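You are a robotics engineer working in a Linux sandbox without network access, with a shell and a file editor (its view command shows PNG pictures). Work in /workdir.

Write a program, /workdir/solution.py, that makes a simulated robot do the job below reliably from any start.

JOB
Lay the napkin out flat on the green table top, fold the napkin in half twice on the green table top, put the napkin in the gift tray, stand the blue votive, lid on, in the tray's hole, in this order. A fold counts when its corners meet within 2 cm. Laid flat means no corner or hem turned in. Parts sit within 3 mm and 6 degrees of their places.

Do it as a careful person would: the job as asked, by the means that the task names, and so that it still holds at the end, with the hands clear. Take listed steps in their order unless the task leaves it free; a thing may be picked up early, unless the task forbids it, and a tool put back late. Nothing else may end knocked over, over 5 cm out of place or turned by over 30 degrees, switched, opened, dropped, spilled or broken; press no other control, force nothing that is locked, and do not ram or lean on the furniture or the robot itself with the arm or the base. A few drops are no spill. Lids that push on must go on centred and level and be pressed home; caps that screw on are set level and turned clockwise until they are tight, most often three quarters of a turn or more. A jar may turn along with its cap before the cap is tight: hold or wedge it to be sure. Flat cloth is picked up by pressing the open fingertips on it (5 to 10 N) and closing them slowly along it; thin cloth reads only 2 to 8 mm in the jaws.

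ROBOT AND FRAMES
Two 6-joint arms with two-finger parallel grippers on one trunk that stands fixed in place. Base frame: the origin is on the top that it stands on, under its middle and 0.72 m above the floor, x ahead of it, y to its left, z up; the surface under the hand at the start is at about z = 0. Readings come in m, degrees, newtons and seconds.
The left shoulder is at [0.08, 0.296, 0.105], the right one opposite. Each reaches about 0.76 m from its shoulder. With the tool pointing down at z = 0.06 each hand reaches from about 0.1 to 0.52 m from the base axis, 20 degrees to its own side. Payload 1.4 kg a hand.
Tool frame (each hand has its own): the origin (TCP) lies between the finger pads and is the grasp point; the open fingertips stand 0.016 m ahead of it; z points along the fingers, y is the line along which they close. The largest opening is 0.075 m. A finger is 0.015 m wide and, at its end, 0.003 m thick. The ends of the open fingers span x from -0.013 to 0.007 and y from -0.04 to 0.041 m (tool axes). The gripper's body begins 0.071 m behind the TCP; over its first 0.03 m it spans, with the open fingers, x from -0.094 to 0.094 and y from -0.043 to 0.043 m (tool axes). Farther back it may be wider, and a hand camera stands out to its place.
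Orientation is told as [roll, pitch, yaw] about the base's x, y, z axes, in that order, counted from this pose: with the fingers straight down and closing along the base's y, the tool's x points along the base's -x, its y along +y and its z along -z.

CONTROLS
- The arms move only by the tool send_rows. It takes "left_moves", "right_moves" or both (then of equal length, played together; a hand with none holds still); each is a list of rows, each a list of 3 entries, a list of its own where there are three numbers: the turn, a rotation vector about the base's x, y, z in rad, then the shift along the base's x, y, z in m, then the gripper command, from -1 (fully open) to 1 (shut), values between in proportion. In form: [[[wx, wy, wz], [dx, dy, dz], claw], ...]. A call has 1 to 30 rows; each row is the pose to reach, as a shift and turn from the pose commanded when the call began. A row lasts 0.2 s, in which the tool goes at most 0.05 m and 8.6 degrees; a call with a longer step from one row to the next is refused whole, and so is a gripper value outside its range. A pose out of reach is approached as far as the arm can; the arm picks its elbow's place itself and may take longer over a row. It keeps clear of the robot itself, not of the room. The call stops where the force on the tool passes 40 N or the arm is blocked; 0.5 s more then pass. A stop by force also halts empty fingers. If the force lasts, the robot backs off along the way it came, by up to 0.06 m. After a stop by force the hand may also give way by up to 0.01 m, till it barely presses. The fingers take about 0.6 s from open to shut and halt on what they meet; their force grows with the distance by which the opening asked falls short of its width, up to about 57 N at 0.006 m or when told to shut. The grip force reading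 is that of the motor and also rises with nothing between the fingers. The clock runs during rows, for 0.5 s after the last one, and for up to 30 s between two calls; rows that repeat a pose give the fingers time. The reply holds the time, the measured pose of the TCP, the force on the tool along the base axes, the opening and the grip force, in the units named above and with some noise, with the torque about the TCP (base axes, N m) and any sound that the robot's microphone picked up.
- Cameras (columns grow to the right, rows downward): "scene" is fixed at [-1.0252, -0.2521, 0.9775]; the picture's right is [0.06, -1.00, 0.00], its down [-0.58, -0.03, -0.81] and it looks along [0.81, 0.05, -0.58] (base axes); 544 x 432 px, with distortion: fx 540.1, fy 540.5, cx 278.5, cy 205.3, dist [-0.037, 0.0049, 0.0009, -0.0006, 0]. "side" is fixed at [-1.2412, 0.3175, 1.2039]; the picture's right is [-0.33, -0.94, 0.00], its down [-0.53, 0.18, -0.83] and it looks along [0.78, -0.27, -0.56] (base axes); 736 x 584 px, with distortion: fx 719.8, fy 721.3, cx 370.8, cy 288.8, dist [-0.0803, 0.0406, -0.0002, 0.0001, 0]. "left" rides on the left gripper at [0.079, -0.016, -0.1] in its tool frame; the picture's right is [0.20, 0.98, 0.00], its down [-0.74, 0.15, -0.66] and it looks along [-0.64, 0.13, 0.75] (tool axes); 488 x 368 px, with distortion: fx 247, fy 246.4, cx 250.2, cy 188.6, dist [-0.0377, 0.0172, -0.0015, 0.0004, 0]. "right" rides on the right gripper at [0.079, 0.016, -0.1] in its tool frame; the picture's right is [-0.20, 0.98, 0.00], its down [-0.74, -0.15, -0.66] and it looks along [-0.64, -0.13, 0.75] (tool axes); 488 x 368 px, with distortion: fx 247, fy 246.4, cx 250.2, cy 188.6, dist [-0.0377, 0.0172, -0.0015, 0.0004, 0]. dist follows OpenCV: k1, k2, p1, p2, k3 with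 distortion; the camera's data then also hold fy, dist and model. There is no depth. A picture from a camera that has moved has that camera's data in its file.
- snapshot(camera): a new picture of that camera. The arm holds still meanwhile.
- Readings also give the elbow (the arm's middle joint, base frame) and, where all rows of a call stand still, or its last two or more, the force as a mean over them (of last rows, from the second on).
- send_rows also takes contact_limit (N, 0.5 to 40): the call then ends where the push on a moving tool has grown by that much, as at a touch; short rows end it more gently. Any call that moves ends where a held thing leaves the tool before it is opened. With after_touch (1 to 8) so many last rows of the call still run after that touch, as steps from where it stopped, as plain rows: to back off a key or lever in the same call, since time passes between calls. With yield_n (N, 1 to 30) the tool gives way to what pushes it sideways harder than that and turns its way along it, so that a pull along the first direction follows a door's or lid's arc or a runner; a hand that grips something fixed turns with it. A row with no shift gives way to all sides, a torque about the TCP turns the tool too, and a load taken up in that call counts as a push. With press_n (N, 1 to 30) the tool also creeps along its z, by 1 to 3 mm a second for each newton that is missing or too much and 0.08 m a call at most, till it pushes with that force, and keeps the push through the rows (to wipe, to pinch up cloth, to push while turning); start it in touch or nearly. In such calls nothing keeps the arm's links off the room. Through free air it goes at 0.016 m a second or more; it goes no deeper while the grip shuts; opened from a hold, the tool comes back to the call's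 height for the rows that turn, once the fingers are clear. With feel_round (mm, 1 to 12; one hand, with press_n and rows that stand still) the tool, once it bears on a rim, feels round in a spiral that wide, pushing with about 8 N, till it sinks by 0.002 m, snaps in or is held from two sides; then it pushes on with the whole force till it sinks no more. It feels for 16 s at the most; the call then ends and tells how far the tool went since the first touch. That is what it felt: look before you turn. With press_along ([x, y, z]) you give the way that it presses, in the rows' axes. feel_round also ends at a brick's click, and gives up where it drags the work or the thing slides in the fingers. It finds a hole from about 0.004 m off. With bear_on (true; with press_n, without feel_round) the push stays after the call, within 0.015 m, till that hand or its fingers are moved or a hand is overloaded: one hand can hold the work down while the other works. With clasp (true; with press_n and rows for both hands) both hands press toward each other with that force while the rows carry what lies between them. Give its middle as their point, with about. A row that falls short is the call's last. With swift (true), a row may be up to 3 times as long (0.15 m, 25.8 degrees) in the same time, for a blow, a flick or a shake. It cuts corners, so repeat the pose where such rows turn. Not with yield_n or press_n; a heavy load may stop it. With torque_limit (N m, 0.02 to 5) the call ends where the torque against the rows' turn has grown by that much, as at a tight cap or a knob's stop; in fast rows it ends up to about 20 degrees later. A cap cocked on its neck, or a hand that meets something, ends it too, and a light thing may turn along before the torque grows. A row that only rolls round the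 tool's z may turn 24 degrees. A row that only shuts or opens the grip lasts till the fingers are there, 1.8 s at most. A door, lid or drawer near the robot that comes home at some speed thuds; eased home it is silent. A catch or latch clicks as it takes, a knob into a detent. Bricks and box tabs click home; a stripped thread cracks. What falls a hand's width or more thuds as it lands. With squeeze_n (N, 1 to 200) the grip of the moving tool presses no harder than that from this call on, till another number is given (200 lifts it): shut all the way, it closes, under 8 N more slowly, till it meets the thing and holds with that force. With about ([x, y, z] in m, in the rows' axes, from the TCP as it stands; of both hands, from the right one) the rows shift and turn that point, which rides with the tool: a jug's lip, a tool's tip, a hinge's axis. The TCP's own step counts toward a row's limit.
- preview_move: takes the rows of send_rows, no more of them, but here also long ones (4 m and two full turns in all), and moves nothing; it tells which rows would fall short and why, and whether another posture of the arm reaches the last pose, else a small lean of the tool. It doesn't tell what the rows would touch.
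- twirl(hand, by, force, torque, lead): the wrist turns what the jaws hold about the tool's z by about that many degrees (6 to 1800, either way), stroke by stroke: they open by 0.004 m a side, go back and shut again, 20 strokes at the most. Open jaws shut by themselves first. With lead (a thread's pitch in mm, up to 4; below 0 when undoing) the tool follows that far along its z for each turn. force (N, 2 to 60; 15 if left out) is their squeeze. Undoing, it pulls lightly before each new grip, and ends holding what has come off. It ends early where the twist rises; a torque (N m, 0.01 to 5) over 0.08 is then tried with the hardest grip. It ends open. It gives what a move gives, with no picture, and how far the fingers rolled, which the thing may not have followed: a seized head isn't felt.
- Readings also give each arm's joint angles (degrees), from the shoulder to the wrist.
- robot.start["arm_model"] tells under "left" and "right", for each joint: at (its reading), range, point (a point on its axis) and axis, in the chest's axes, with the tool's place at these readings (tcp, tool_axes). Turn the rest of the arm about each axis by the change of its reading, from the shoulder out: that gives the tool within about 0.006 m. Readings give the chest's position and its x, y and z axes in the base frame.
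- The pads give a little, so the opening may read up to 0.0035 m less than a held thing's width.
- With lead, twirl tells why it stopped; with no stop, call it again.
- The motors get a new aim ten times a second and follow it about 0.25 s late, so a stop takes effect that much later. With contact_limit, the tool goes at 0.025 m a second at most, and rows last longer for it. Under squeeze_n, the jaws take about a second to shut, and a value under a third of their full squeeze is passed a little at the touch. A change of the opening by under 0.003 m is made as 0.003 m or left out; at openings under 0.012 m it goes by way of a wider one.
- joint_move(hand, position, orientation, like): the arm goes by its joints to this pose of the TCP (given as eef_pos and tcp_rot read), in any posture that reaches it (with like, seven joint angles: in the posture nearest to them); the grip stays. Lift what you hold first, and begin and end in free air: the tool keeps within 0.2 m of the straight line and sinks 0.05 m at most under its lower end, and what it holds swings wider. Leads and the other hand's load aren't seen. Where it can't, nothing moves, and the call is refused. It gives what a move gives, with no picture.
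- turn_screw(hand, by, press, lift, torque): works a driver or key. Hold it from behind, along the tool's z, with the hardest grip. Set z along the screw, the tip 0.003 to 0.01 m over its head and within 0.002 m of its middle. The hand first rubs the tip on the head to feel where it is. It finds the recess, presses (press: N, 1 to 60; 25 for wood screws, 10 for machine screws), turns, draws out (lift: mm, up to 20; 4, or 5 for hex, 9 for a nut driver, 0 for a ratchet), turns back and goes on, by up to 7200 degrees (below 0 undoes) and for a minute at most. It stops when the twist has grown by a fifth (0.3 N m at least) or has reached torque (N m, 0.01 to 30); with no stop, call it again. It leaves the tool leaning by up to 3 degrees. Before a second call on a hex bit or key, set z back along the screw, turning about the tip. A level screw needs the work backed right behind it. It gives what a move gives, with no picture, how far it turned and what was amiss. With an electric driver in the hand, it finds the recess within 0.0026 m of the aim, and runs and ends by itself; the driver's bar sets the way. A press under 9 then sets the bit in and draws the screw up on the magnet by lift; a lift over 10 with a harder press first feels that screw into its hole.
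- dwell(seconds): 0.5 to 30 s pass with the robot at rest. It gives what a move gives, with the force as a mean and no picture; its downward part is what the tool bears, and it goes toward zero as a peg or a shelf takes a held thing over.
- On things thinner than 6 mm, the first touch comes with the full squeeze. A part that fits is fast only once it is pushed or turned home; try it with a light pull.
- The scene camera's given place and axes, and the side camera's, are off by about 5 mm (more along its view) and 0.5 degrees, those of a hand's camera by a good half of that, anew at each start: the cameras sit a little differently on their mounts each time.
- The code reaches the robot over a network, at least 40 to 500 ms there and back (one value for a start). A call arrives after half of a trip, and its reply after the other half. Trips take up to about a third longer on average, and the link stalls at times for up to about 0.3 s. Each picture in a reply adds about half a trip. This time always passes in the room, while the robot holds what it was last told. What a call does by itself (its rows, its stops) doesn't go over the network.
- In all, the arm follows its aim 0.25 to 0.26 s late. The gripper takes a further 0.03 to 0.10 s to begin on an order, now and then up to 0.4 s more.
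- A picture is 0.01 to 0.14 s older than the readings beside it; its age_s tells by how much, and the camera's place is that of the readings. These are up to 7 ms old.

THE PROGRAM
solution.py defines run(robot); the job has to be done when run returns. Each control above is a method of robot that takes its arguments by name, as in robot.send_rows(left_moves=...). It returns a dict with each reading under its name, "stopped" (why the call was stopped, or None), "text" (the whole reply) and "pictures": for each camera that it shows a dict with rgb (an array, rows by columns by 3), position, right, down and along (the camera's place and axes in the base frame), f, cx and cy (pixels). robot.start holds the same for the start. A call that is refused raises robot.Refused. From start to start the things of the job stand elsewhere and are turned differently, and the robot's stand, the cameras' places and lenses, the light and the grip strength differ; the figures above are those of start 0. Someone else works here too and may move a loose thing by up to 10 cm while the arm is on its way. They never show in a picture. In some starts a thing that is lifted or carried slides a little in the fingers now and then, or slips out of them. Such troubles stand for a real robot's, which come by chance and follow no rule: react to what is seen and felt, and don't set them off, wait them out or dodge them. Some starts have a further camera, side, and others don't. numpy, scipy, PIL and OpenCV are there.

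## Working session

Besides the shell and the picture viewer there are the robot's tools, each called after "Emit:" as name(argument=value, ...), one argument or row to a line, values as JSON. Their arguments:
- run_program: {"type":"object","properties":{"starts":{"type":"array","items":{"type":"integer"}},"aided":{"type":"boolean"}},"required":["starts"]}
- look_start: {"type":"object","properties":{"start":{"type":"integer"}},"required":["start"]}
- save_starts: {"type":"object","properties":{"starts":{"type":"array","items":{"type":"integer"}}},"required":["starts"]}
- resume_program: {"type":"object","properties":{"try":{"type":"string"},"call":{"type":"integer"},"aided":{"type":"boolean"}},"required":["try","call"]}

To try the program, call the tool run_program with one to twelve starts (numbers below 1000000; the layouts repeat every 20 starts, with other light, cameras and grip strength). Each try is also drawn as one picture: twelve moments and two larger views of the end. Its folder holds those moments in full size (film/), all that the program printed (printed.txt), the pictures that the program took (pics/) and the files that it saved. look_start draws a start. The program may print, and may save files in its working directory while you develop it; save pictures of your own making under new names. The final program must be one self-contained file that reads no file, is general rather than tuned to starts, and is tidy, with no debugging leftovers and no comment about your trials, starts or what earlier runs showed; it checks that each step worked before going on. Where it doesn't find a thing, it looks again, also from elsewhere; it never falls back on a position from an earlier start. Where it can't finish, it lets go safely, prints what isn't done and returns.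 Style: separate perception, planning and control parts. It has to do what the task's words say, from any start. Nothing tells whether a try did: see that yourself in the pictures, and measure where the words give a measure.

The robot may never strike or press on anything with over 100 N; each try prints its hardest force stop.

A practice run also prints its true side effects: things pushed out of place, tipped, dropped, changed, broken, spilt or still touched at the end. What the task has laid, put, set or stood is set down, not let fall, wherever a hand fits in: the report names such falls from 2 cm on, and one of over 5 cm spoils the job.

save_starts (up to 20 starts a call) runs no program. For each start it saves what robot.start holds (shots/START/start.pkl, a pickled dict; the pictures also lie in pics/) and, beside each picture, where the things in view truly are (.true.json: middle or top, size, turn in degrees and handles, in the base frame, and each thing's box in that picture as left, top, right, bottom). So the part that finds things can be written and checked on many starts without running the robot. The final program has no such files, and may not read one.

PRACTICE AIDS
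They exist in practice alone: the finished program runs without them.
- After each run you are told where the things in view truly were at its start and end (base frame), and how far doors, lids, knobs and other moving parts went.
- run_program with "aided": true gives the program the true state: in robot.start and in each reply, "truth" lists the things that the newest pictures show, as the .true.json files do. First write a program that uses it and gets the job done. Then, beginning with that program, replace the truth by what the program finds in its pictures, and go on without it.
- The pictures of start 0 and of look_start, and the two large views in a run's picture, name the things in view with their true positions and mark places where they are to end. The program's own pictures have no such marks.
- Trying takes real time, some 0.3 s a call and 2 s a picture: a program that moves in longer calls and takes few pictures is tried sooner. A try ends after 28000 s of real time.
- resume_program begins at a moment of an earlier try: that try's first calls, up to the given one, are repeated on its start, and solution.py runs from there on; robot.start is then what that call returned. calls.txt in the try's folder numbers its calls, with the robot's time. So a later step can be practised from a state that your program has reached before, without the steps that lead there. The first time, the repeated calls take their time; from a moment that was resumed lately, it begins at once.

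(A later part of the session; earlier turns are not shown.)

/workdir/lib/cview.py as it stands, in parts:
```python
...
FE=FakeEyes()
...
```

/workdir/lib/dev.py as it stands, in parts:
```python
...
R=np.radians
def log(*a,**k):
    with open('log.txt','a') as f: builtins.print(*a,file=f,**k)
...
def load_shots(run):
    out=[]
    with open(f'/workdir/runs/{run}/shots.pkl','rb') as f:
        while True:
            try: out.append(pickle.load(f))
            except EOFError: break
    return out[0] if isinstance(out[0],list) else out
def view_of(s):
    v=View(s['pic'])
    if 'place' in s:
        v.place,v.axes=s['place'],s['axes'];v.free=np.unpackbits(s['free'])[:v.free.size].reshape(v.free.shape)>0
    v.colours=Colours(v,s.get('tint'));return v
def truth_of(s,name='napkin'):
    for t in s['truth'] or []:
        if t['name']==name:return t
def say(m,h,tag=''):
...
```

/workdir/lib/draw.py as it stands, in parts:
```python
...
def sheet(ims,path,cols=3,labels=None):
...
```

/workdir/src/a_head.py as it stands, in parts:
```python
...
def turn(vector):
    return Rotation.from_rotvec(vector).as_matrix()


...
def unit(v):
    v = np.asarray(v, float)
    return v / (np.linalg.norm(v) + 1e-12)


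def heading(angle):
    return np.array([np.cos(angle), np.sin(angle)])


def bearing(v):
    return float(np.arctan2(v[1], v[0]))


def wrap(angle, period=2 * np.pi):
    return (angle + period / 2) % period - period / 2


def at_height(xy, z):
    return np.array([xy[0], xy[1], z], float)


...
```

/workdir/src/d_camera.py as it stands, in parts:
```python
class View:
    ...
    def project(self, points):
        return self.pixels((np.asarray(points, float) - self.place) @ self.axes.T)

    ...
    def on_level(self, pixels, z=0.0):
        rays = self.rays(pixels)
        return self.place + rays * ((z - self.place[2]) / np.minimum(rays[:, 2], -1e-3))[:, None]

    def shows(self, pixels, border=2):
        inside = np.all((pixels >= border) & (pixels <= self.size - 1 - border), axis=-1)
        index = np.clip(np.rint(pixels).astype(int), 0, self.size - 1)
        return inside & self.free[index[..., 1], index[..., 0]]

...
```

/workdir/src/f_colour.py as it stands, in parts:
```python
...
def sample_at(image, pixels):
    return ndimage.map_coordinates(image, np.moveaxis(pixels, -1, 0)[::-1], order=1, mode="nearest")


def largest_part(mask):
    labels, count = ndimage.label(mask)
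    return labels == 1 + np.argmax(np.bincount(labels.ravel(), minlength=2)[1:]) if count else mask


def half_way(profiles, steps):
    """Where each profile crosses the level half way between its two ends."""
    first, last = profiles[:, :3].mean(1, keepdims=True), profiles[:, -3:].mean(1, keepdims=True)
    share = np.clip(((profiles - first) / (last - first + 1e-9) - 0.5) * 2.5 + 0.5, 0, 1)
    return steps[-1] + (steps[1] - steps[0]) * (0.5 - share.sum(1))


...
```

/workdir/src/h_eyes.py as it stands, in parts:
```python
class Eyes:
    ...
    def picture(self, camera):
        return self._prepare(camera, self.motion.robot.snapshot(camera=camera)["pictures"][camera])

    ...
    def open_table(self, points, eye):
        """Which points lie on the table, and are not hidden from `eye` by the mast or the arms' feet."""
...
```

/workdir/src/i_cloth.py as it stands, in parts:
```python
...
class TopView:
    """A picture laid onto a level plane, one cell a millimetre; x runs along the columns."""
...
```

View /workdir/view/a.png

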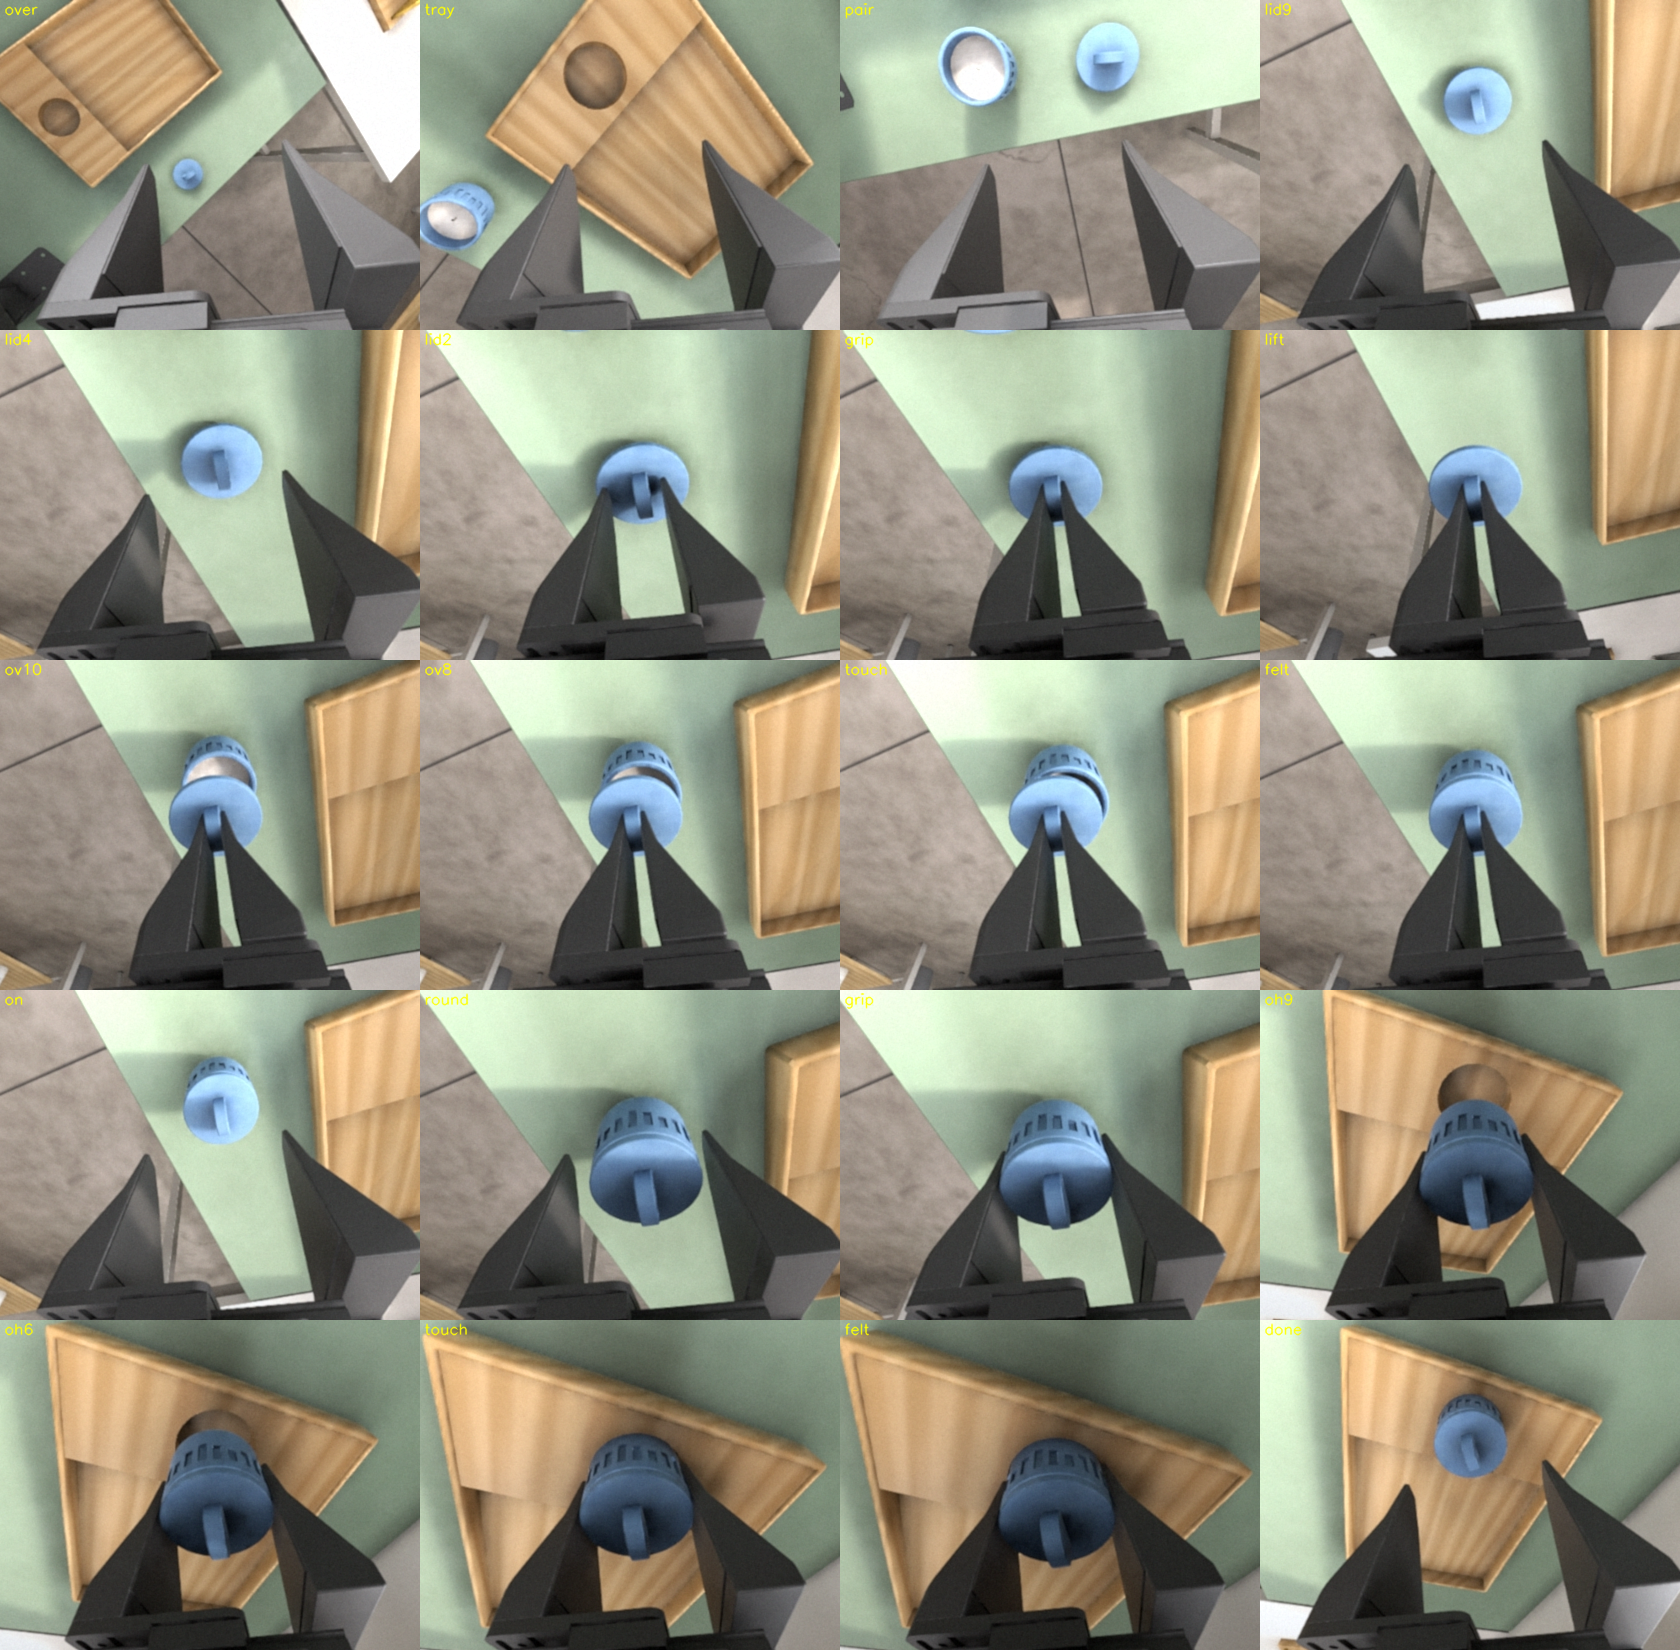

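```bash
cd /workdir
python - <<'E'
import sys;sys.path.insert(0,'/workdir/lib')
from dev import *
from draw import sheet
ims=[];lab=[]
for r,tags,k in [('040_start0',['pair','lid4','tray'],None),('040_start9',['pair','lid9','lid4','tray'],None),('040_start10',['pair','lid9','lid4','tray'],None),('040_start6',['tray'],None)]:
    for s in load_shots(r):
        if s['tag'] in tags:
            v=view_of(s)
            for n in('votive lid','votive candle'):
                t=truth_of(s,n)
                if t:
                    c=v.project(t['centre']);d=np.linalg.norm(v.place-t['centre']);w=int(.045*247/d)
                    if v.shows(c,border=15):
                        im=cv2.getRectSubPix(v.rgb,(2*w,2*w),tuple(c.astype(float)));ims.append(cv2.resize(im,(300,300),interpolation=cv2.INTER_CUBIC));lab.append(f"{r[-2:]} {s['tag']}")
sheet(ims[:20],'view/a.png',5,lab)
E
```

```text
(no output)
```

View /workdir/view/a.png

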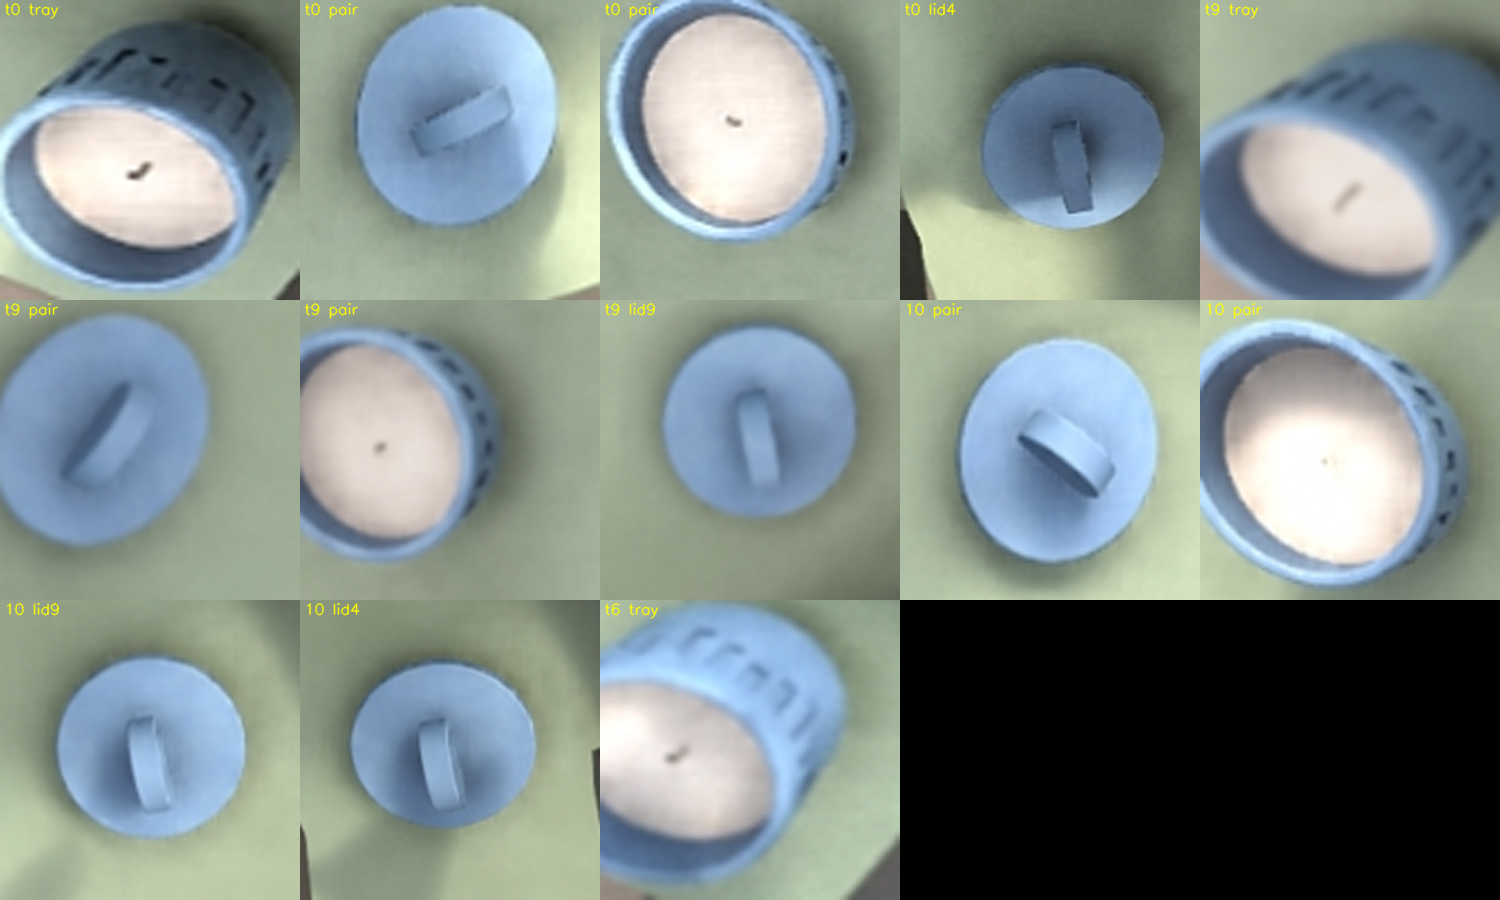

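```bash
cd /workdir; cat > src/i_things.py <<'E'
def rings(profile):
    """Points of a round thing, from pairs of radius and height."""
    return np.array([at_height(r * heading(a), z) for r, z in profile for a in np.radians(np.arange(0, 360, 7.5))])


VOTIVE_RADIUS, VOTIVE_HEIGHT, LID_SEAT = 0.027, 0.054, 0.048      # the lid's underside stands at LID_SEAT
FIN_RADIUS, FIN_THICKNESS, FIN_MIDDLE = 0.012, 0.0076, 0.018
TRAY_SIZE, TRAY_FLOOR = np.array([0.29, 0.21, 0.028]), 0.005      # the tray's x points to the end with the hole
HOLE_RADIUS, HOLE_ALONG, BED_ALONG, BED_SIZE = 0.029, 0.104, -0.037, np.array([0.202, 0.196])

VOTIVE = rings([(0.020, 0.0), (0.025, 0.005), (VOTIVE_RADIUS, 0.016), (VOTIVE_RADIUS, VOTIVE_HEIGHT)])
LID = rings([(VOTIVE_RADIUS, 0.006), (VOTIVE_RADIUS, 0.009)])
SHUT_VOTIVE = np.vstack([VOTIVE, LID + UP * LID_SEAT])
HOLE = rings([(HOLE_RADIUS, 0.0)])
TRAY = np.array(list(itertools.product((-0.5, 0.5), (-0.5, 0.5), (0.0, 1.0)))) * TRAY_SIZE


class Pose:
    """Where a thing's underside is and how the thing is turned; `fit` is the share of its outline that was seen there."""

    def __init__(self, place, axes=np.eye(3), fit=0.0):
        self.place, self.axes, self.fit = np.array(place, float), axes, fit

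    def at(self, points):
        return self.place + np.asarray(points) @ self.axes.T

    def within(self, frame):
        return Pose(frame.axes.T @ (self.place - frame.place), frame.axes.T @ self.axes, self.fit)

    def carried_by(self, frame):
        return Pose(frame.at(self.place), frame.axes @ self.axes, self.fit)

    @property
    def tilt(self):
        return float(np.arccos(np.clip(self.axes[2, 2], -1, 1)))


def outline_samples(pixels, step=3.0):
    """Places along the convex hull of the pixels: the two pixels that each lies between, and how far along."""
    hull = cv2.convexHull(pixels.astype(np.float32), returnPoints=False)[:, 0]
    after = np.roll(hull, -1)
    arc = np.r_[0, np.cumsum(np.linalg.norm(pixels[after] - pixels[hull], axis=1))]
    spots = np.linspace(0, arc[-1], int(np.clip(arc[-1] / step, 24, 400)), endpoint=False)
    piece = np.searchsorted(arc, spots, side="right") - 1
    return hull[piece], after[piece], ((spots - arc[piece]) / np.diff(arc)[piece])[:, None]


def fit_outline(view, layer, contrast, shape, guess, freedom, reaches=(14, 7, 4, 4)):
    """The pose near `guess` at which the outline of `shape` lies where `layer` falls off by `contrast` or more.
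    Each row of `freedom` is a likely shift and turn of the thing, in the base's axes."""
    def posed(x):
        change = x @ freedom
        return Pose(guess.place + change[:3], turn(change[3:]) @ guess.axes)

    x, fit = np.zeros(len(freedom)), 0.0
    for reach in reaches:
        pixels = view.project(posed(x).at(shape))
        first, second, share = outline_samples(pixels)
        spots, along = pixels[first] * (1 - share) + pixels[second] * share, pixels[second] - pixels[first]
        outward = np.c_[along[:, 1], -along[:, 0]] / np.linalg.norm(along, axis=1, keepdims=True)
        steps = np.arange(-reach - 3, reach + 3.1, 0.5)
        lines = spots[:, None] + steps[:, None] * outward[:, None]
        profiles = sample_at(layer, lines)
        falls = (profiles[:, :-12] - profiles[:, 12:]) * view.shows(lines[:, :-12]) * view.shows(lines[:, 12:])
        best = np.argmax(falls * (1 - 0.3 * np.abs(steps[6:-6]) / reach), axis=1)
        seen = view.shows(lines[:, ::4]).all(1)
        used = falls[np.arange(len(best)), best] > contrast
        if used.sum() < 12 or seen.sum() < 12:
            return Pose(guess.place, guess.axes)
        window = np.take_along_axis(profiles, best[:, None] + np.arange(13), axis=1)
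        edges = np.sum(spots * outward, 1) + steps[best + 6] + half_way(window, np.arange(-3, 3.1, 0.5))

        def misses(x):
            pixels = view.project(posed(x).at(shape))
            return np.sum((pixels[first] * (1 - share) + pixels[second] * share) * outward, 1) - edges

        softness = 0.2 * reach
        x = least_squares(lambda x: np.r_[misses(x)[used], 0.3 * x], x, loss="cauchy", f_scale=softness, max_nfev=12).x
        fit = np.sum((np.abs(misses(x)) < 1.5) & used & seen) / max(seen.sum(), 0.4 * len(seen))
    return Pose(posed(x).place, posed(x).axes, float(fit))


def silhouette(view, points, margin=0):
    mask = np.zeros(view.free.shape, np.uint8)
    cv2.fillConvexPoly(mask, cv2.convexHull(np.rint(view.project(points)).astype(np.int32)), 1)
    return ndimage.binary_dilation(mask, iterations=margin) if margin else mask > 0


class PartView:
    """The votive, its lid and the tray in one picture."""

    BLUE, WOODEN = 0.2, 0.14
    SLIDING = np.eye(6)[:2] * 0.02

    def __init__(self, view, open_table):
        self.view, self.open_table = view, open_table
        self.blue = view.colours.blue - view.colours.red
        self.wood = -self.blue

    def hide(self, shape, pose):
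        self.view.free = self.view.free & ~silhouette(self.view, pose.at(shape), margin=3)

    def round_thing(self, shape, z=0.0):
        """The best place for a blue thing of that shape that stands at height z; None if there is none."""
        view, middle = self.view, (shape[:, 2].min() + shape[:, 2].max()) / 2
        blue = ndimage.binary_opening((self.blue > self.BLUE) & (view.colours.light > 25) & view.free)
        depth = ndimage.distance_transform_edt(ndimage.binary_fill_holes(blue))
        found = []
        for _ in range(3):
            row, column = np.unravel_index(np.argmax(depth), depth.shape)
            if depth[row, column] < 4:
                break
            cv2.circle(depth, (int(column), int(row)), int(1.6 * depth[row, column]), 0, -1)
            guess = Pose(at_height(view.on_level([column, row], z + middle)[0], z))
            found.append(self.round_thing_near(shape, guess))
        return max(filter(None, found), key=lambda pose: pose.fit, default=None)

    def round_thing_near(self, shape, guess, freedom=SLIDING):
        """The pose of a blue thing that is about at `guess`; None if it is not there."""
        pose = fit_outline(self.view, self.blue, 0.6 * self.BLUE, shape, guess, freedom)
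        top = pose.at(rings([(0.004, 0.0), (0.012, 0.0)]) + UP * (0.044 if shape is VOTIVE else shape[:, 2].max()))
        pixels = self.view.project(top)
        pixels = pixels[self.view.shows(pixels)]
        waxen = np.mean(sample_at(self.blue, pixels) < 0.5 * self.BLUE) > 0.3 if len(pixels) > 20 else shape is VOTIVE
        return pose if pose.fit > 0.6 and waxen == (shape is VOTIVE) else None

    def held(self, shape, guess, closing):
        """The pose of a thing between the jaws, where it may have slid, or turned about the line of closing."""
        pivot = guess.at(UP * (FIN_MIDDLE if shape is LID else 0.04))
        across = unit(np.cross(closing, guess.axes[:, 2]))
        freedom = np.array([[*across * 0.008, 0, 0, 0], [*guess.axes[:, 2] * 0.004, 0, 0, 0], [*closing * 0.002, 0, 0, 0],
                            [*np.cross(closing, guess.place - pivot) * 0.2, *closing * 0.2]])
        return self.round_thing_near(shape, guess, freedom)

    def fin_yaw(self, lid):
        """The direction of the lid's fin, by the edges that its two faces make in the picture."""
        light = np.log(self.view.rgb.astype(np.float32).sum(2) + 20)
        arc = np.radians(np.arange(-45, 226, 9))
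        face = np.c_[FIN_RADIUS * np.cos(arc), np.zeros(len(arc)), FIN_MIDDLE + FIN_RADIUS * np.sin(arc)]
        yaws, strength = np.radians(np.arange(0, 180, 4)), []
        for yaw in yaws:
            pose = Pose(lid.place, turn(UP * yaw))
            levels = np.array([sample_at(light, self.view.project(pose.at(face + [0, y, 0]))) for y in np.arange(-0.0075, 0.0076, 0.001)])
            steps = np.abs(ndimage.uniform_filter1d(levels[2:] - levels[:-2], 7, axis=1)).mean(1)
            strength.append(steps[:6].max() + steps[-6:].max())
        return float(yaws[np.argmax(ndimage.gaussian_filter1d(strength, 1.5, mode="wrap"))])

    def tray(self, guess=None):
        """The tray's pose, near the guess if there is one; None if it is not seen."""
        guess = guess or self._rough_tray()
        if guess is None:
            return None
        freedom = np.eye(6)[[0, 1, 5]] * [[0.02], [0.02], [0.1]]
        pose = fit_outline(self.view, self.wood, self.WOODEN, TRAY, guess, freedom, (24, 12, 6, 4))
        return pose if pose.fit > 0.5 else None

    def _rough_tray(self):
        top = TopView(self.view, self.view.place[:2] + 0.3 * self.view.axes[2, :2], 0.6, TRAY_SIZE[2])
        wooden = (top.red > 0.2) & (top.blue < -0.3 * top.red) & top.seen & self.open_table(top.points, self.view.place)
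        wooden = largest_part(ndimage.binary_opening(wooden, iterations=3))
        if wooden.sum() * top.CELL ** 2 < 0.02:
            return None
        middle, size, angle = cv2.minAreaRect(top.points[wooden][:, :2].astype(np.float32) * 1000)
        yaw = np.radians(angle) + (size[1] > size[0]) * np.pi / 2
        poses = [Pose(at_height(middle, 0.0) / 1000, turn(UP * (yaw + half))) for half in (0.0, np.pi)]
        poses = [self.tray(pose) or pose for pose in poses]
        return max(poses, key=lambda pose: (self.hole(pose) or Pose(UP)).fit)

    def hole(self, tray):
        """The middle of the hole's rim; None if it is not seen."""
        darkness = -np.log(self.view.colours.light + 6)
        pose = fit_outline(self.view, darkness, 0.08, HOLE, Pose(tray.at([HOLE_ALONG, 0, TRAY_SIZE[2]])), 0.2 * self.SLIDING, (6, 4, 4))
        return pose if pose.fit > 0.5 else None
E
cat > /tmp/w/p1.py <<'E'
import sys;sys.path.insert(0,'/workdir/lib')
from cview import *
import time
for r in sys.argv[1:]:
  for i,s in enumerate(load_shots(r)):
    if s['cam']!='right' or s['tag']=='start':continue
    v=view_of(s);P=PartView(v,FE.open_table);out=[];t0=time.time()
    def err(p,n,dz):
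        t=truth_of(s,n)
        if p is None:return f'{n[-3:]} None'+('!' if t else '')
        return f"{n[-3:]} {p.fit:.2f} {(1000*(p.at([0,0,dz])-t['centre'])).round(1) if t else '?'}"
    if s['tag'] in('over','tray','pair','lid9','lid4'):
        l=P.round_thing(LID);out.append(err(l,'votive lid',.015))
        if l and truth_of(s,'votive lid'):out.append('yaw %d'%np.degrees(wrap(P.fin_yaw(l)-R(truth_of(s,'votive lid')['yaw']),np.pi)))
        out.append(err(P.round_thing(VOTIVE),'votive candle',.027))
    if s['tag'] in('on','round'):out.append(err(P.round_thing(SHUT_VOTIVE),'votive candle',.027))
    if s['tag'] in('over','tray','oh9','done'):
        t=P.tray();out.append(err(t,'gift tray',.014))
        if t:
            h=P.hole(t);out.append(f"yaw {np.degrees(bearing(t.axes[:,0])):.1f} hole {h and (h.place,round(h.fit,2))}")
    if out:print(r[-2:],i,s['tag'],*out,'%.1fs'%(time.time()-t0))
E
cat lib/cview.py; python /tmp/w/p1.py 040_start0 040_start6 040_start9 040_start10
```

```text
from dev import *
from draw import sheet
class FakeEyes(Eyes):
    def __init__(s,dy=0):
        class Rb: start=S0
        s.motion=Motion(Rb,MODEL);s.calibration=type('K',(),dict(extent=np.array([-.052,.446,-1.005+dy,.366+dy])))
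FE=FakeEyes()
def draw_cloth(cv,corners=(),T=None,sc=1.0,box=None,txt=True):
    im=cv.layer(cv.view.rgb).copy();im[~cv.seen]//=2
    im=cv2.resize(im,None,fx=sc,fy=sc,interpolation=cv2.INTER_CUBIC)
    im=np.ascontiguousarray(im.transpose(1,0,2)[::-1,::-1]);N=im.shape[0]
    def px(p): q=(np.asarray(p[:2])-cv.origin)/cv.CELL*sc;return (int(N-1-q[1]),int(N-1-q[0]))
    for c in corners:
        col=(255,255,0) if c.score>.5 else (0,255,255) if c.score>.25 else (90,90,90)
        for k,s in enumerate(c.sides): cv2.line(im,px(c.point),px(c.point+s*.02),(0,0,0) if k==c.hemmed_side and c.score>.25 else col,1,cv2.LINE_AA)
        if c.score>.1 and txt: cv2.putText(im,f"{c.score:.2f}{'W' if c.hem else 'O'}",tuple(np.add(px(c.point-c.inward*.016),[-20,4]).tolist()),0,.38,col,1,cv2.LINE_AA)
    if T:
        for k,p in enumerate(T['own_corners']):
            p=np.array(p);e=cv.view.place;g=e+(p-e)*(e[2]-cv.z)/(e[2]-p[2]);q=px(g);cv2.circle(im,q,2,(0,0,255),-1);cv2.putText(im,f'{k}'+(f'^{p[2]*1000:.0f}' if p[2]>.005 else ''),(q[0]+4,q[1]-3),0,.38,(0,0,255),1,cv2.LINE_AA)
    if box is not None:
        a,b=px([box[1],box[3]]),px([box[0],box[2]]);im=im[max(a[1],0):b[1],max(a[0],0):b[0]]
    return imTraceback (most recent call last):
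  File "/tmp/w/p1.py", line 18, in <module>
    t=P.tray();out.append(err(t,'gift tray',.014))
                          ~~~^^^^^^^^^^^^^^^^^^^^
  File "/tmp/w/p1.py", line 11, in err
    return f"{n[-3:]} {p.fit:.2f} {(1000*(p.at([0,0,dz])-t['centre'])).round(1) if t else '?'}"
                                                         ~^^^^^^^^^^
KeyError: 'centre'
```

```bash
cd /workdir; sed -i "s/if t\['name'\]==name:return t/if t['name']==name and 'centre' in t:return t/" lib/dev.py; python /tmp/w/p1.py 040_start0 040_start6 040_start9 040_start10
```

```text
t0 3 over lid 1.00 [11.6 -0.1  0. ] yaw 0 dle None! ray 0.99 [10.8  1.6  0. ] yaw 90.1 hole (array([ 0.22 , -0.566,  0.028]), 0.71) 0.6s
t0 4 tray lid None! dle 0.67 [ 5.8 -1.9  0. ] ray 0.99 [ 6.  -2.1 -0. ] yaw 90.1 hole None 0.4s
t0 5 pair lid 1.00 [ 6.2 -4.7  0. ] yaw 0 dle 0.91 [ 6.2 -2.6  0. ] 0.1s
t0 6 lid9 lid 0.70 [ 6. -4.  0.] yaw 0 dle None! 0.1s
t0 7 lid4 lid 0.62 [ 6.4 -4.9  0. ] yaw -4 dle None! 0.1s
t0 15 on dle 1.00 [ 2.  -2.3  0. ] 0.0s
t0 16 round dle 0.83 [ 2.4 -4.   0. ] 0.0s
t0 18 oh9 ray None! 0.3s
t0 22 done ray 1.00 [ 0.6 -2.7  0. ] yaw 90.4 hole None 0.3s
t6 3 over lid 1.00 [6.9 9.9 0. ] yaw -29 dle None! ray 0.91 [ 4.5  8.7 -0. ] yaw 89.4 hole (array([ 0.215, -0.56 ,  0.028]), 0.61) 0.4s
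t6 4 tray lid None! dle 0.97 [-0.7 11.   0. ] ray 0.93 [ 3.3 10.5 -0. ] yaw 90.0 hole None 0.4s
t6 5 pair lid 0.85 [9.  4.4 0. ] yaw 2 dle 0.99 [9.  6.6 0. ] 0.1s
t6 6 lid9 lid 0.79 [ 5.7 -0.7  0. ] yaw 2 dle None! 0.1s
t6 7 lid4 lid 0.74 [ 5.7 -1.7  0. ] yaw -2 dle None! 0.1s
t6 15 on dle 1.00 [ 3.9 -2.5  0. ] 0.0s
t6 16 round dle 0.85 [ 0.4 -5.3  0. ] 0.0s
t6 18 oh9 ray 1.00 [-0.7  1.2  0. ] yaw 90.2 hole (array([ 0.21 , -0.566,  0.028]), 0.55) 0.3s
t6 22 done ray 1.00 [-0.7  1.   0. ] yaw -89.8 hole (array([ 0.208, -0.794,  0.028]), 0.71) 0.3s
t9 3 over lid 1.00 [ -5.3 -23.9   0. ] yaw 4 dle None! ray 0.77 [ -2.1 -15.8  -0. ] yaw 90.7 hole (array([ 0.205, -0.584,  0.028]), 0.97) 0.4s
t9 4 tray lid None! dle None! ray 0.77 [ 3.8 -5.7 -0. ] yaw 90.7 hole (array([ 0.21 , -0.575,  0.028]), 0.54) 0.4s
t9 5 pair lid 0.81 [ 3.8 11.8  0. ] yaw 0 dle 0.97 [ 3.1 14.9  0. ] 0.1s
t9 6 lid9 lid None! dle None! 0.1s
t9 7 lid4 lid 0.66 [-1.8  3.   0. ] yaw -34 dle None! 0.2s
t9 15 on dle None! 0.1s
t9 16 round dle None! 0.1s
t9 18 oh9 ray 0.86 [-3.7  3.2  0. ] yaw 90.2 hole None 0.5s
t9 22 done ray None! 0.2s
10 3 over lid 1.00 [ 8.9 12.8  0. ] yaw 2 dle None! ray 0.99 [ 8.4 13.9 -0. ] yaw 89.8 hole (array([ 0.219, -0.554,  0.028]), 0.76) 0.5s
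10 4 tray lid None! dle None! ray 0.57 [ 0.2 -2.9 -0. ] yaw 90.6 hole (array([ 0.211, -0.571,  0.028]), 0.61) 0.4s
10 5 pair lid 0.61 [ 0.4 -3.9  0. ] yaw 2 dle 0.90 [-1.8  0.9  0. ] 0.1s
10 6 lid9 lid None! dle None! 0.1s
10 7 lid4 lid None! dle None! 0.1s
10 15 on dle 0.74 [-7.9 -3.   0. ] 0.0s
10 16 round dle None! 0.0s
10 18 oh9 ray None! 0.3s
10 22 done ray 0.94 [-4.4 -0.3 -0. ] yaw 90.2 hole (array([ 0.207, -0.567,  0.028]), 0.52) 0.3s
```

```bash
cd /workdir; python - <<'E'
import re
s=open('src/i_things.py').read()
s=s.replace("SLIDING = np.eye(6)[:2] * 0.02","SLIDING = np.eye(6)[:3] * [0.02, 0.02, 0.003, 0, 0, 0]      # the height is as uncertain as the camera's")
s=s.replace("freedom = np.eye(6)[[0, 1, 5]] * [[0.02], [0.02], [0.1]]","freedom = np.vstack([self.SLIDING, [0, 0, 0, 0, 0, 0.1]])")
open('src/i_things.py','w').write(s)
E
python /tmp/w/p1.py 040_start0 040_start6 040_start9 040_start10; cat > /tmp/w/p2.py <<'E'
import sys;sys.path.insert(0,'/workdir/lib')
from cview import *
ims=[];lab=[]
def draw(im,v,P,c,w,sc):
    px=v.project(P);hull=cv2.convexHull(px.astype(np.float32))[:,0];q=((hull-c+w)*sc*16).astype(np.int32);cv2.polylines(im,[q],True,(255,255,0),1,cv2.LINE_AA,4)
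for r in sys.argv[1:]:
  for i,s in enumerate(load_shots(r)):
    if s['cam']!='right' or s['tag'] not in('tray','oh9','over'):continue
    v=view_of(s);P=PartView(v,FE.open_table);t=P.tray()
    if not t:continue
    h=Pose(t.at([HOLE_ALONG,0,.028]));c=v.project(h.place);w=60
    im=cv2.resize(cv2.getRectSubPix(v.rgb,(2*w+1,2*w+1),tuple(c.astype(float))),None,fx=3,fy=3,interpolation=cv2.INTER_CUBIC);draw(im,v,h.at(HOLE),c,w+.33,3);draw(im,v,t.at(TRAY),c,w+.33,3);ims.append(im);lab.append(f'{r[-2:]} {i}')
sheet(ims,'view/a.png',4,lab)
E
python /tmp/w/p2.py 040_start0 040_start6 040_start9 040_start10
```

```text
t0 3 over lid 1.00 [13.1  1.   8.8] yaw 0 dle None! ray 1.00 [12.   1.8 -3.2] yaw 90.0 hole (array([ 0.229, -0.565,  0.004]), 1.0) 0.5s
t0 4 tray lid None! dle 0.93 [-3.9 -1.2 -9.8] ray 1.00 [ 6.1 -2.  -1.1] yaw 90.1 hole (array([ 0.216, -0.57 ,  0.015]), 1.0) 0.5s
t0 5 pair lid 1.00 [ 6.3 -3.2  7.7] yaw 3 dle 0.94 [ 6.1 -2.7  0.8] 0.1s
t0 6 lid9 lid 1.00 [ 5.9 -1.8  7.2] yaw -4 dle None! 0.1s
t0 7 lid4 lid 1.00 [ 6.2 -2.6  6.3] yaw -4 dle None! 0.1s
t0 15 on dle 0.99 [ 2.1 -1.3  2.9] 0.0s
t0 16 round dle 1.00 [ 2.1 -2.8  2.2] 0.0s
t0 18 oh9 ray None! 0.2s
t0 22 done ray 1.00 [ 0.6 -2.7 -0. ] yaw 90.4 hole None 0.3s
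t6 3 over lid 1.00 [ 8.7 10.8  9.7] yaw -29 dle None! ray 1.00 [ 5.6  9.3 -3.9] yaw 89.2 hole (array([ 0.224, -0.557, -0.001]), 1.0) 0.5s
t6 4 tray lid None! dle 0.96 [-1.3 11.1 -0.7] ray 0.94 [ 3.3 10.5 -0.2] yaw 90.0 hole (array([ 0.216, -0.557,  0.013]), 1.0) 0.4s
t6 5 pair lid 1.00 [8.4 6.2 9.3] yaw 2 dle 0.94 [ 8.9  7.2 -2.2] 0.1s
t6 6 lid9 lid 1.00 [6.  1.2 6.8] yaw 2 dle None! 0.1s
t6 7 lid4 lid 1.00 [5.9 0.1 4.9] yaw 2 dle None! 0.1s
t6 15 on dle 1.00 [ 4.1 -1.8  1.6] 0.0s
t6 16 round dle 0.93 [ 0.9 -4.2  1.1] 0.0s
t6 18 oh9 ray 1.00 [-0.8  1.  -0.8] yaw 90.2 hole (array([ 0.211, -0.569,  0.018]), 0.68) 0.3s
t6 22 done ray 1.00 [-0.7  0.8 -0.7] yaw -89.8 hole (array([ 0.208, -0.792,  0.027]), 0.57) 0.3s
t9 3 over lid 1.00 [ -1.3 -18.8  23.4] yaw 4 dle None! ray 0.99 [ -5.1 -17.4  13.2] yaw 91.7 hole (array([ 0.211, -0.584,  0.008]), 1.0) 0.5s
t9 4 tray lid None! dle 0.95 [-10.8  -6.1 -14.7] ray 0.86 [ 2.1 -6.4  5.3] yaw 90.5 hole (array([ 0.21 , -0.575,  0.015]), 1.0) 0.4s
t9 5 pair lid 1.00 [ 3.6 14.4  9. ] yaw 0 dle 1.00 [ 3.2 14.   2.4] 0.1s
t9 6 lid9 lid 1.00 [-3.2  6.6  8.8] yaw 0 dle None! 0.1s
t9 7 lid4 lid 1.00 [-3.1  6.7  7.7] yaw -34 dle None! 0.2s
t9 15 on dle None! 0.1s
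t9 16 round dle None! 0.1s
t9 18 oh9 ray 1.00 [-4.3  2.8 -2.2] yaw 90.2 hole (array([ 0.207, -0.568,  0.014]), 1.0) 0.3s
t9 22 done ray None! 0.2s
10 3 over lid 1.00 [10.8 14.1 15.9] yaw 2 dle None! ray 0.98 [ 8.8 14.1 -1.4] yaw 89.7 hole (array([ 0.227, -0.55 ,  0.003]), 1.0) 0.5s
10 4 tray lid None! dle None! ray 0.84 [-0.5 -3.3  4.3] yaw 89.4 hole (array([ 0.21 , -0.569,  0.018]), 1.0) 0.3s
10 5 pair lid 1.00 [-1.5 -1.  12.4] yaw -2 dle 1.00 [-1.4 -1.2  5.2] 0.1s
10 6 lid9 lid 1.00 [ 0.2 -0.1 10.1] yaw -2 dle None! 0.1s
10 7 lid4 lid 1.00 [-1.1  2.  10. ] yaw -2 dle None! 0.1s
10 15 on dle 0.98 [-6.  -1.4  5.4] 0.0s
10 16 round dle 0.79 [-5.7 -2.   4.7] 0.0s
10 18 oh9 ray None! 0.2s
10 22 done ray 0.90 [-4.  -0.8 -2. ] yaw 90.5 hole (array([ 0.207, -0.568,  0.025]), 0.54) 0.4s
```

View /workdir/view/a.png

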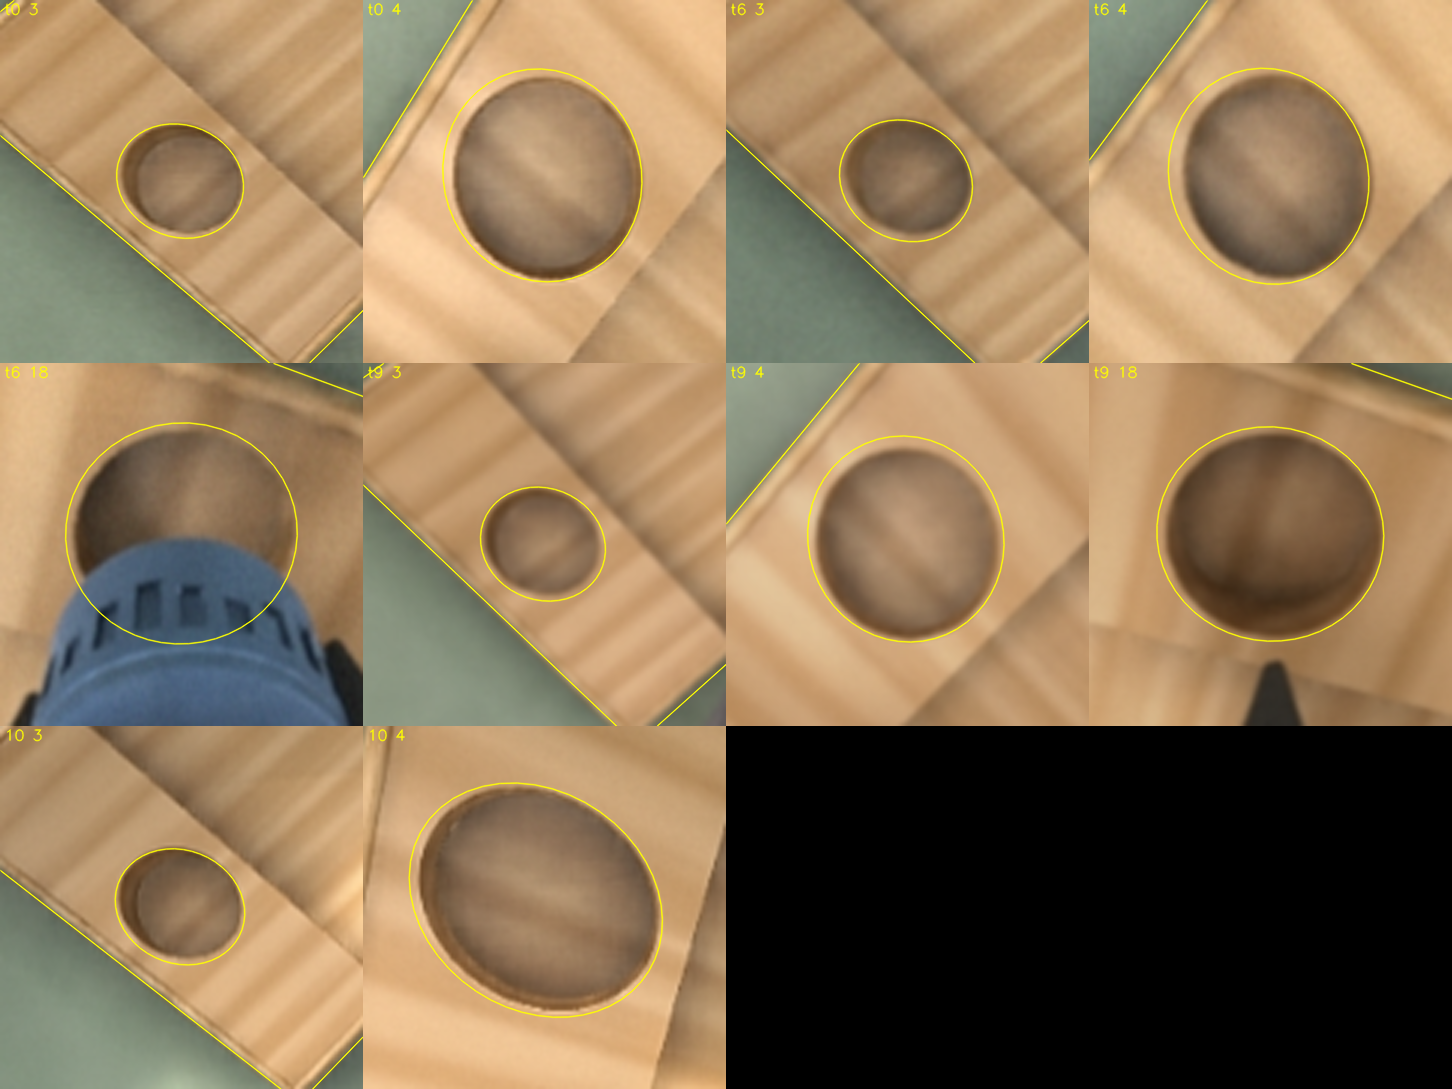

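```bash
cd /workdir; python - <<'E'
s=open('src/i_things.py').read()
s=s.replace("""        self.wood = -self.blue
""","""        balanced = view.rgb.astype(np.float32) / np.exp([view.colours.tint[0], 0.0, view.colours.tint[1]])
        level = np.percentile(view.colours.light[view.free], 60)
        self.coolness = cv2.GaussianBlur(balanced[..., 2] - balanced[..., 0], (0, 0), 0.7) / level
        self.darkness = -view.colours.light / level
""")
s=s.replace("BLUE, WOODEN = 0.2, 0.14","BLUE, CONTRAST = 0.2, 0.07")
s=s.replace("fit_outline(self.view, self.blue, 0.6 * self.BLUE, shape","fit_outline(self.view, self.coolness, self.CONTRAST, shape")
s=s.replace("fit_outline(self.view, self.wood, self.WOODEN,","fit_outline(self.view, -self.coolness, self.CONTRAST,")
s=s.replace("""        darkness = -np.log(self.view.colours.light + 6)
        pose = fit_outline(self.view, darkness, 0.08, HOLE, Pose(tray.at([HOLE_ALONG, 0, TRAY_SIZE[2]])), 0.2 * self.SLIDING, (6, 4, 4))
""","""        guess = Pose(tray.at([HOLE_ALONG, 0, TRAY_SIZE[2]]))
        pose = fit_outline(self.view, self.darkness, self.CONTRAST, HOLE, guess, 0.2 * self.SLIDING, (6, 4, 4))
""")
open('src/i_things.py','w').write(s)
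E
cat > /tmp/w/p3.py <<'E'
import sys;sys.path.insert(0,'/workdir/lib')
from cview import *
for r in sys.argv[1:]:
  for i,s in enumerate(load_shots(r)):
    if s['cam']!='right' or s['tag']=='start':continue
    v=view_of(s);P=PartView(v,FE.open_table);out=[];F=P.SLIDING*[1,1,10,0,0,0]
    for n,sh,dz,tags in(('votive lid',LID,.015,('over','pair','lid9','lid4','lid2','grip','lift','ov10')),('votive candle',VOTIVE,.027,('pair','tray')),('votive candle',SHUT_VOTIVE,.027,('on','round','grip','done'))):
        t=truth_of(s,n)
        if t and s['tag'] in tags and not(s['tag']=='grip' and (i>12)==(sh is LID)):
            g=Pose(np.array(t['centre'])-UP*dz);p=P.round_thing_near(sh,g,F)
            if p:out.append(f"{len(sh)} d {np.linalg.norm(v.place-g.place):.3f} fit {p.fit:.2f} dz {1000*(p.place-g.place)[2]:.1f}")
    if s['tag'] in('over','tray','oh9'):
        t=P.tray()
        if t:
            h=fit_outline(v,P.darkness,.07,HOLE,Pose(t.at([HOLE_ALONG,0,.028])),F,(6,4,4));out.append(f'tray dz {1000*t.place[2]:.1f} hole d {np.linalg.norm(v.place-h.place):.3f} {(1000*h.within(t).place).round(1)} {h.fit:.2f}')
    if out:print(r[-2:],i,s['tag'],*out)
E
python /tmp/w/p3.py 040_start0 040_start6 040_start9 040_start10
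```

```text
t0 3 over 96 d 0.474 fit 1.00 dz 0.6 tray dz -4.0 hole d 0.485 [103.9  -5.9  10. ] 1.00
t0 4 tray 192 d 0.323 fit 1.00 dz -7.8 tray dz -1.0 hole d 0.249 [102.2  -0.2  16.8] 1.00
t0 5 pair 96 d 0.264 fit 1.00 dz 4.1 192 d 0.265 fit 0.99 dz -1.1
t0 6 lid9 96 d 0.221 fit 1.00 dz 4.1
t0 7 lid4 96 d 0.181 fit 1.00 dz 4.5
t0 8 lid2 96 d 0.156 fit 1.00 dz 5.1
t0 9 grip 96 d 0.156 fit 1.00 dz 4.6
t0 10 lift 96 d 0.157 fit 1.00 dz 4.8
t0 11 ov10 96 d 0.152 fit 0.98 dz 0.6
t0 15 on 288 d 0.247 fit 0.95 dz 2.5
t0 16 round 288 d 0.172 fit 0.97 dz 2.2
t0 17 grip 288 d 0.172 fit 1.00 dz 2.0
t0 22 done 288 d 0.233 fit 0.60 dz -4.0
t6 3 over 96 d 0.455 fit 1.00 dz 2.5 tray dz -5.8 hole d 0.455 [104.6  -5.4   8.6] 1.00
t6 4 tray 192 d 0.323 fit 0.96 dz -2.4 tray dz -1.5 hole d 0.252 [102.6  -1.9  16.1] 1.00
t6 5 pair 96 d 0.260 fit 1.00 dz 6.5 192 d 0.265 fit 1.00 dz 0.9
t6 6 lid9 96 d 0.220 fit 1.00 dz 4.4
t6 7 lid4 96 d 0.179 fit 1.00 dz 3.0
t6 8 lid2 96 d 0.155 fit 1.00 dz 3.2
t6 9 grip 96 d 0.155 fit 1.00 dz 3.2
t6 10 lift 96 d 0.155 fit 1.00 dz 2.2
t6 11 ov10 96 d 0.152 fit 0.95 dz -0.0
t6 15 on 288 d 0.237 fit 1.00 dz 1.1
t6 16 round 288 d 0.166 fit 0.95 dz 1.7
t6 17 grip 288 d 0.169 fit 0.88 dz 2.5
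t6 18 oh9 tray dz -1.0 hole d 0.204 [100.8  -1.9  19.6] 0.69
t6 22 done 288 d 0.242 fit 0.96 dz -0.8
t9 3 over 96 d 0.489 fit 1.00 dz 16.6 tray dz 13.2 hole d 0.478 [104.2  -8.1  -1.7] 1.00
t9 4 tray 192 d 0.340 fit 0.95 dz -14.4 tray dz 5.2 hole d 0.253 [102.2   0.8  11.5] 1.00
t9 5 pair 96 d 0.266 fit 1.00 dz 5.7 192 d 0.261 fit 1.00 dz 1.8
t9 6 lid9 96 d 0.222 fit 1.00 dz 6.1
t9 7 lid4 96 d 0.199 fit 1.00 dz 5.9
t9 8 lid2 96 d 0.177 fit 1.00 dz 6.4
t9 9 grip 96 d 0.176 fit 1.00 dz 5.3
t9 10 lift 96 d 0.243 fit 1.00 dz 5.4
t9 11 ov10 96 d 0.332 fit 0.98 dz 5.2
t9 17 grip 288 d 0.181 fit 0.77 dz -2.2
t9 18 oh9 tray dz -1.8 hole d 0.209 [100.1  -1.6  17.6] 1.00
10 3 over 96 d 0.475 fit 1.00 dz 13.0 tray dz -3.2 hole d 0.489 [105.6  -6.3   9.2] 1.00
10 4 tray tray dz 4.4 hole d 0.252 [104.5   0.9  15.1] 1.00
10 5 pair 96 d 0.266 fit 1.00 dz 8.2 192 d 0.267 fit 1.00 dz 4.0
10 6 lid9 96 d 0.218 fit 1.00 dz 7.3
10 7 lid4 96 d 0.179 fit 1.00 dz 8.4
10 8 lid2 96 d 0.155 fit 1.00 dz 8.4
10 9 grip 96 d 0.154 fit 1.00 dz 6.9
10 10 lift 96 d 0.156 fit 1.00 dz 7.4
10 11 ov10 96 d 0.154 fit 0.95 dz 7.0
10 15 on 288 d 0.230 fit 0.99 dz 4.5
10 16 round 288 d 0.158 fit 0.80 dz 5.1
10 17 grip 288 d 0.157 fit 0.83 dz 5.1
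10 22 done 288 d 0.242 fit 0.91 dz -1.2
```

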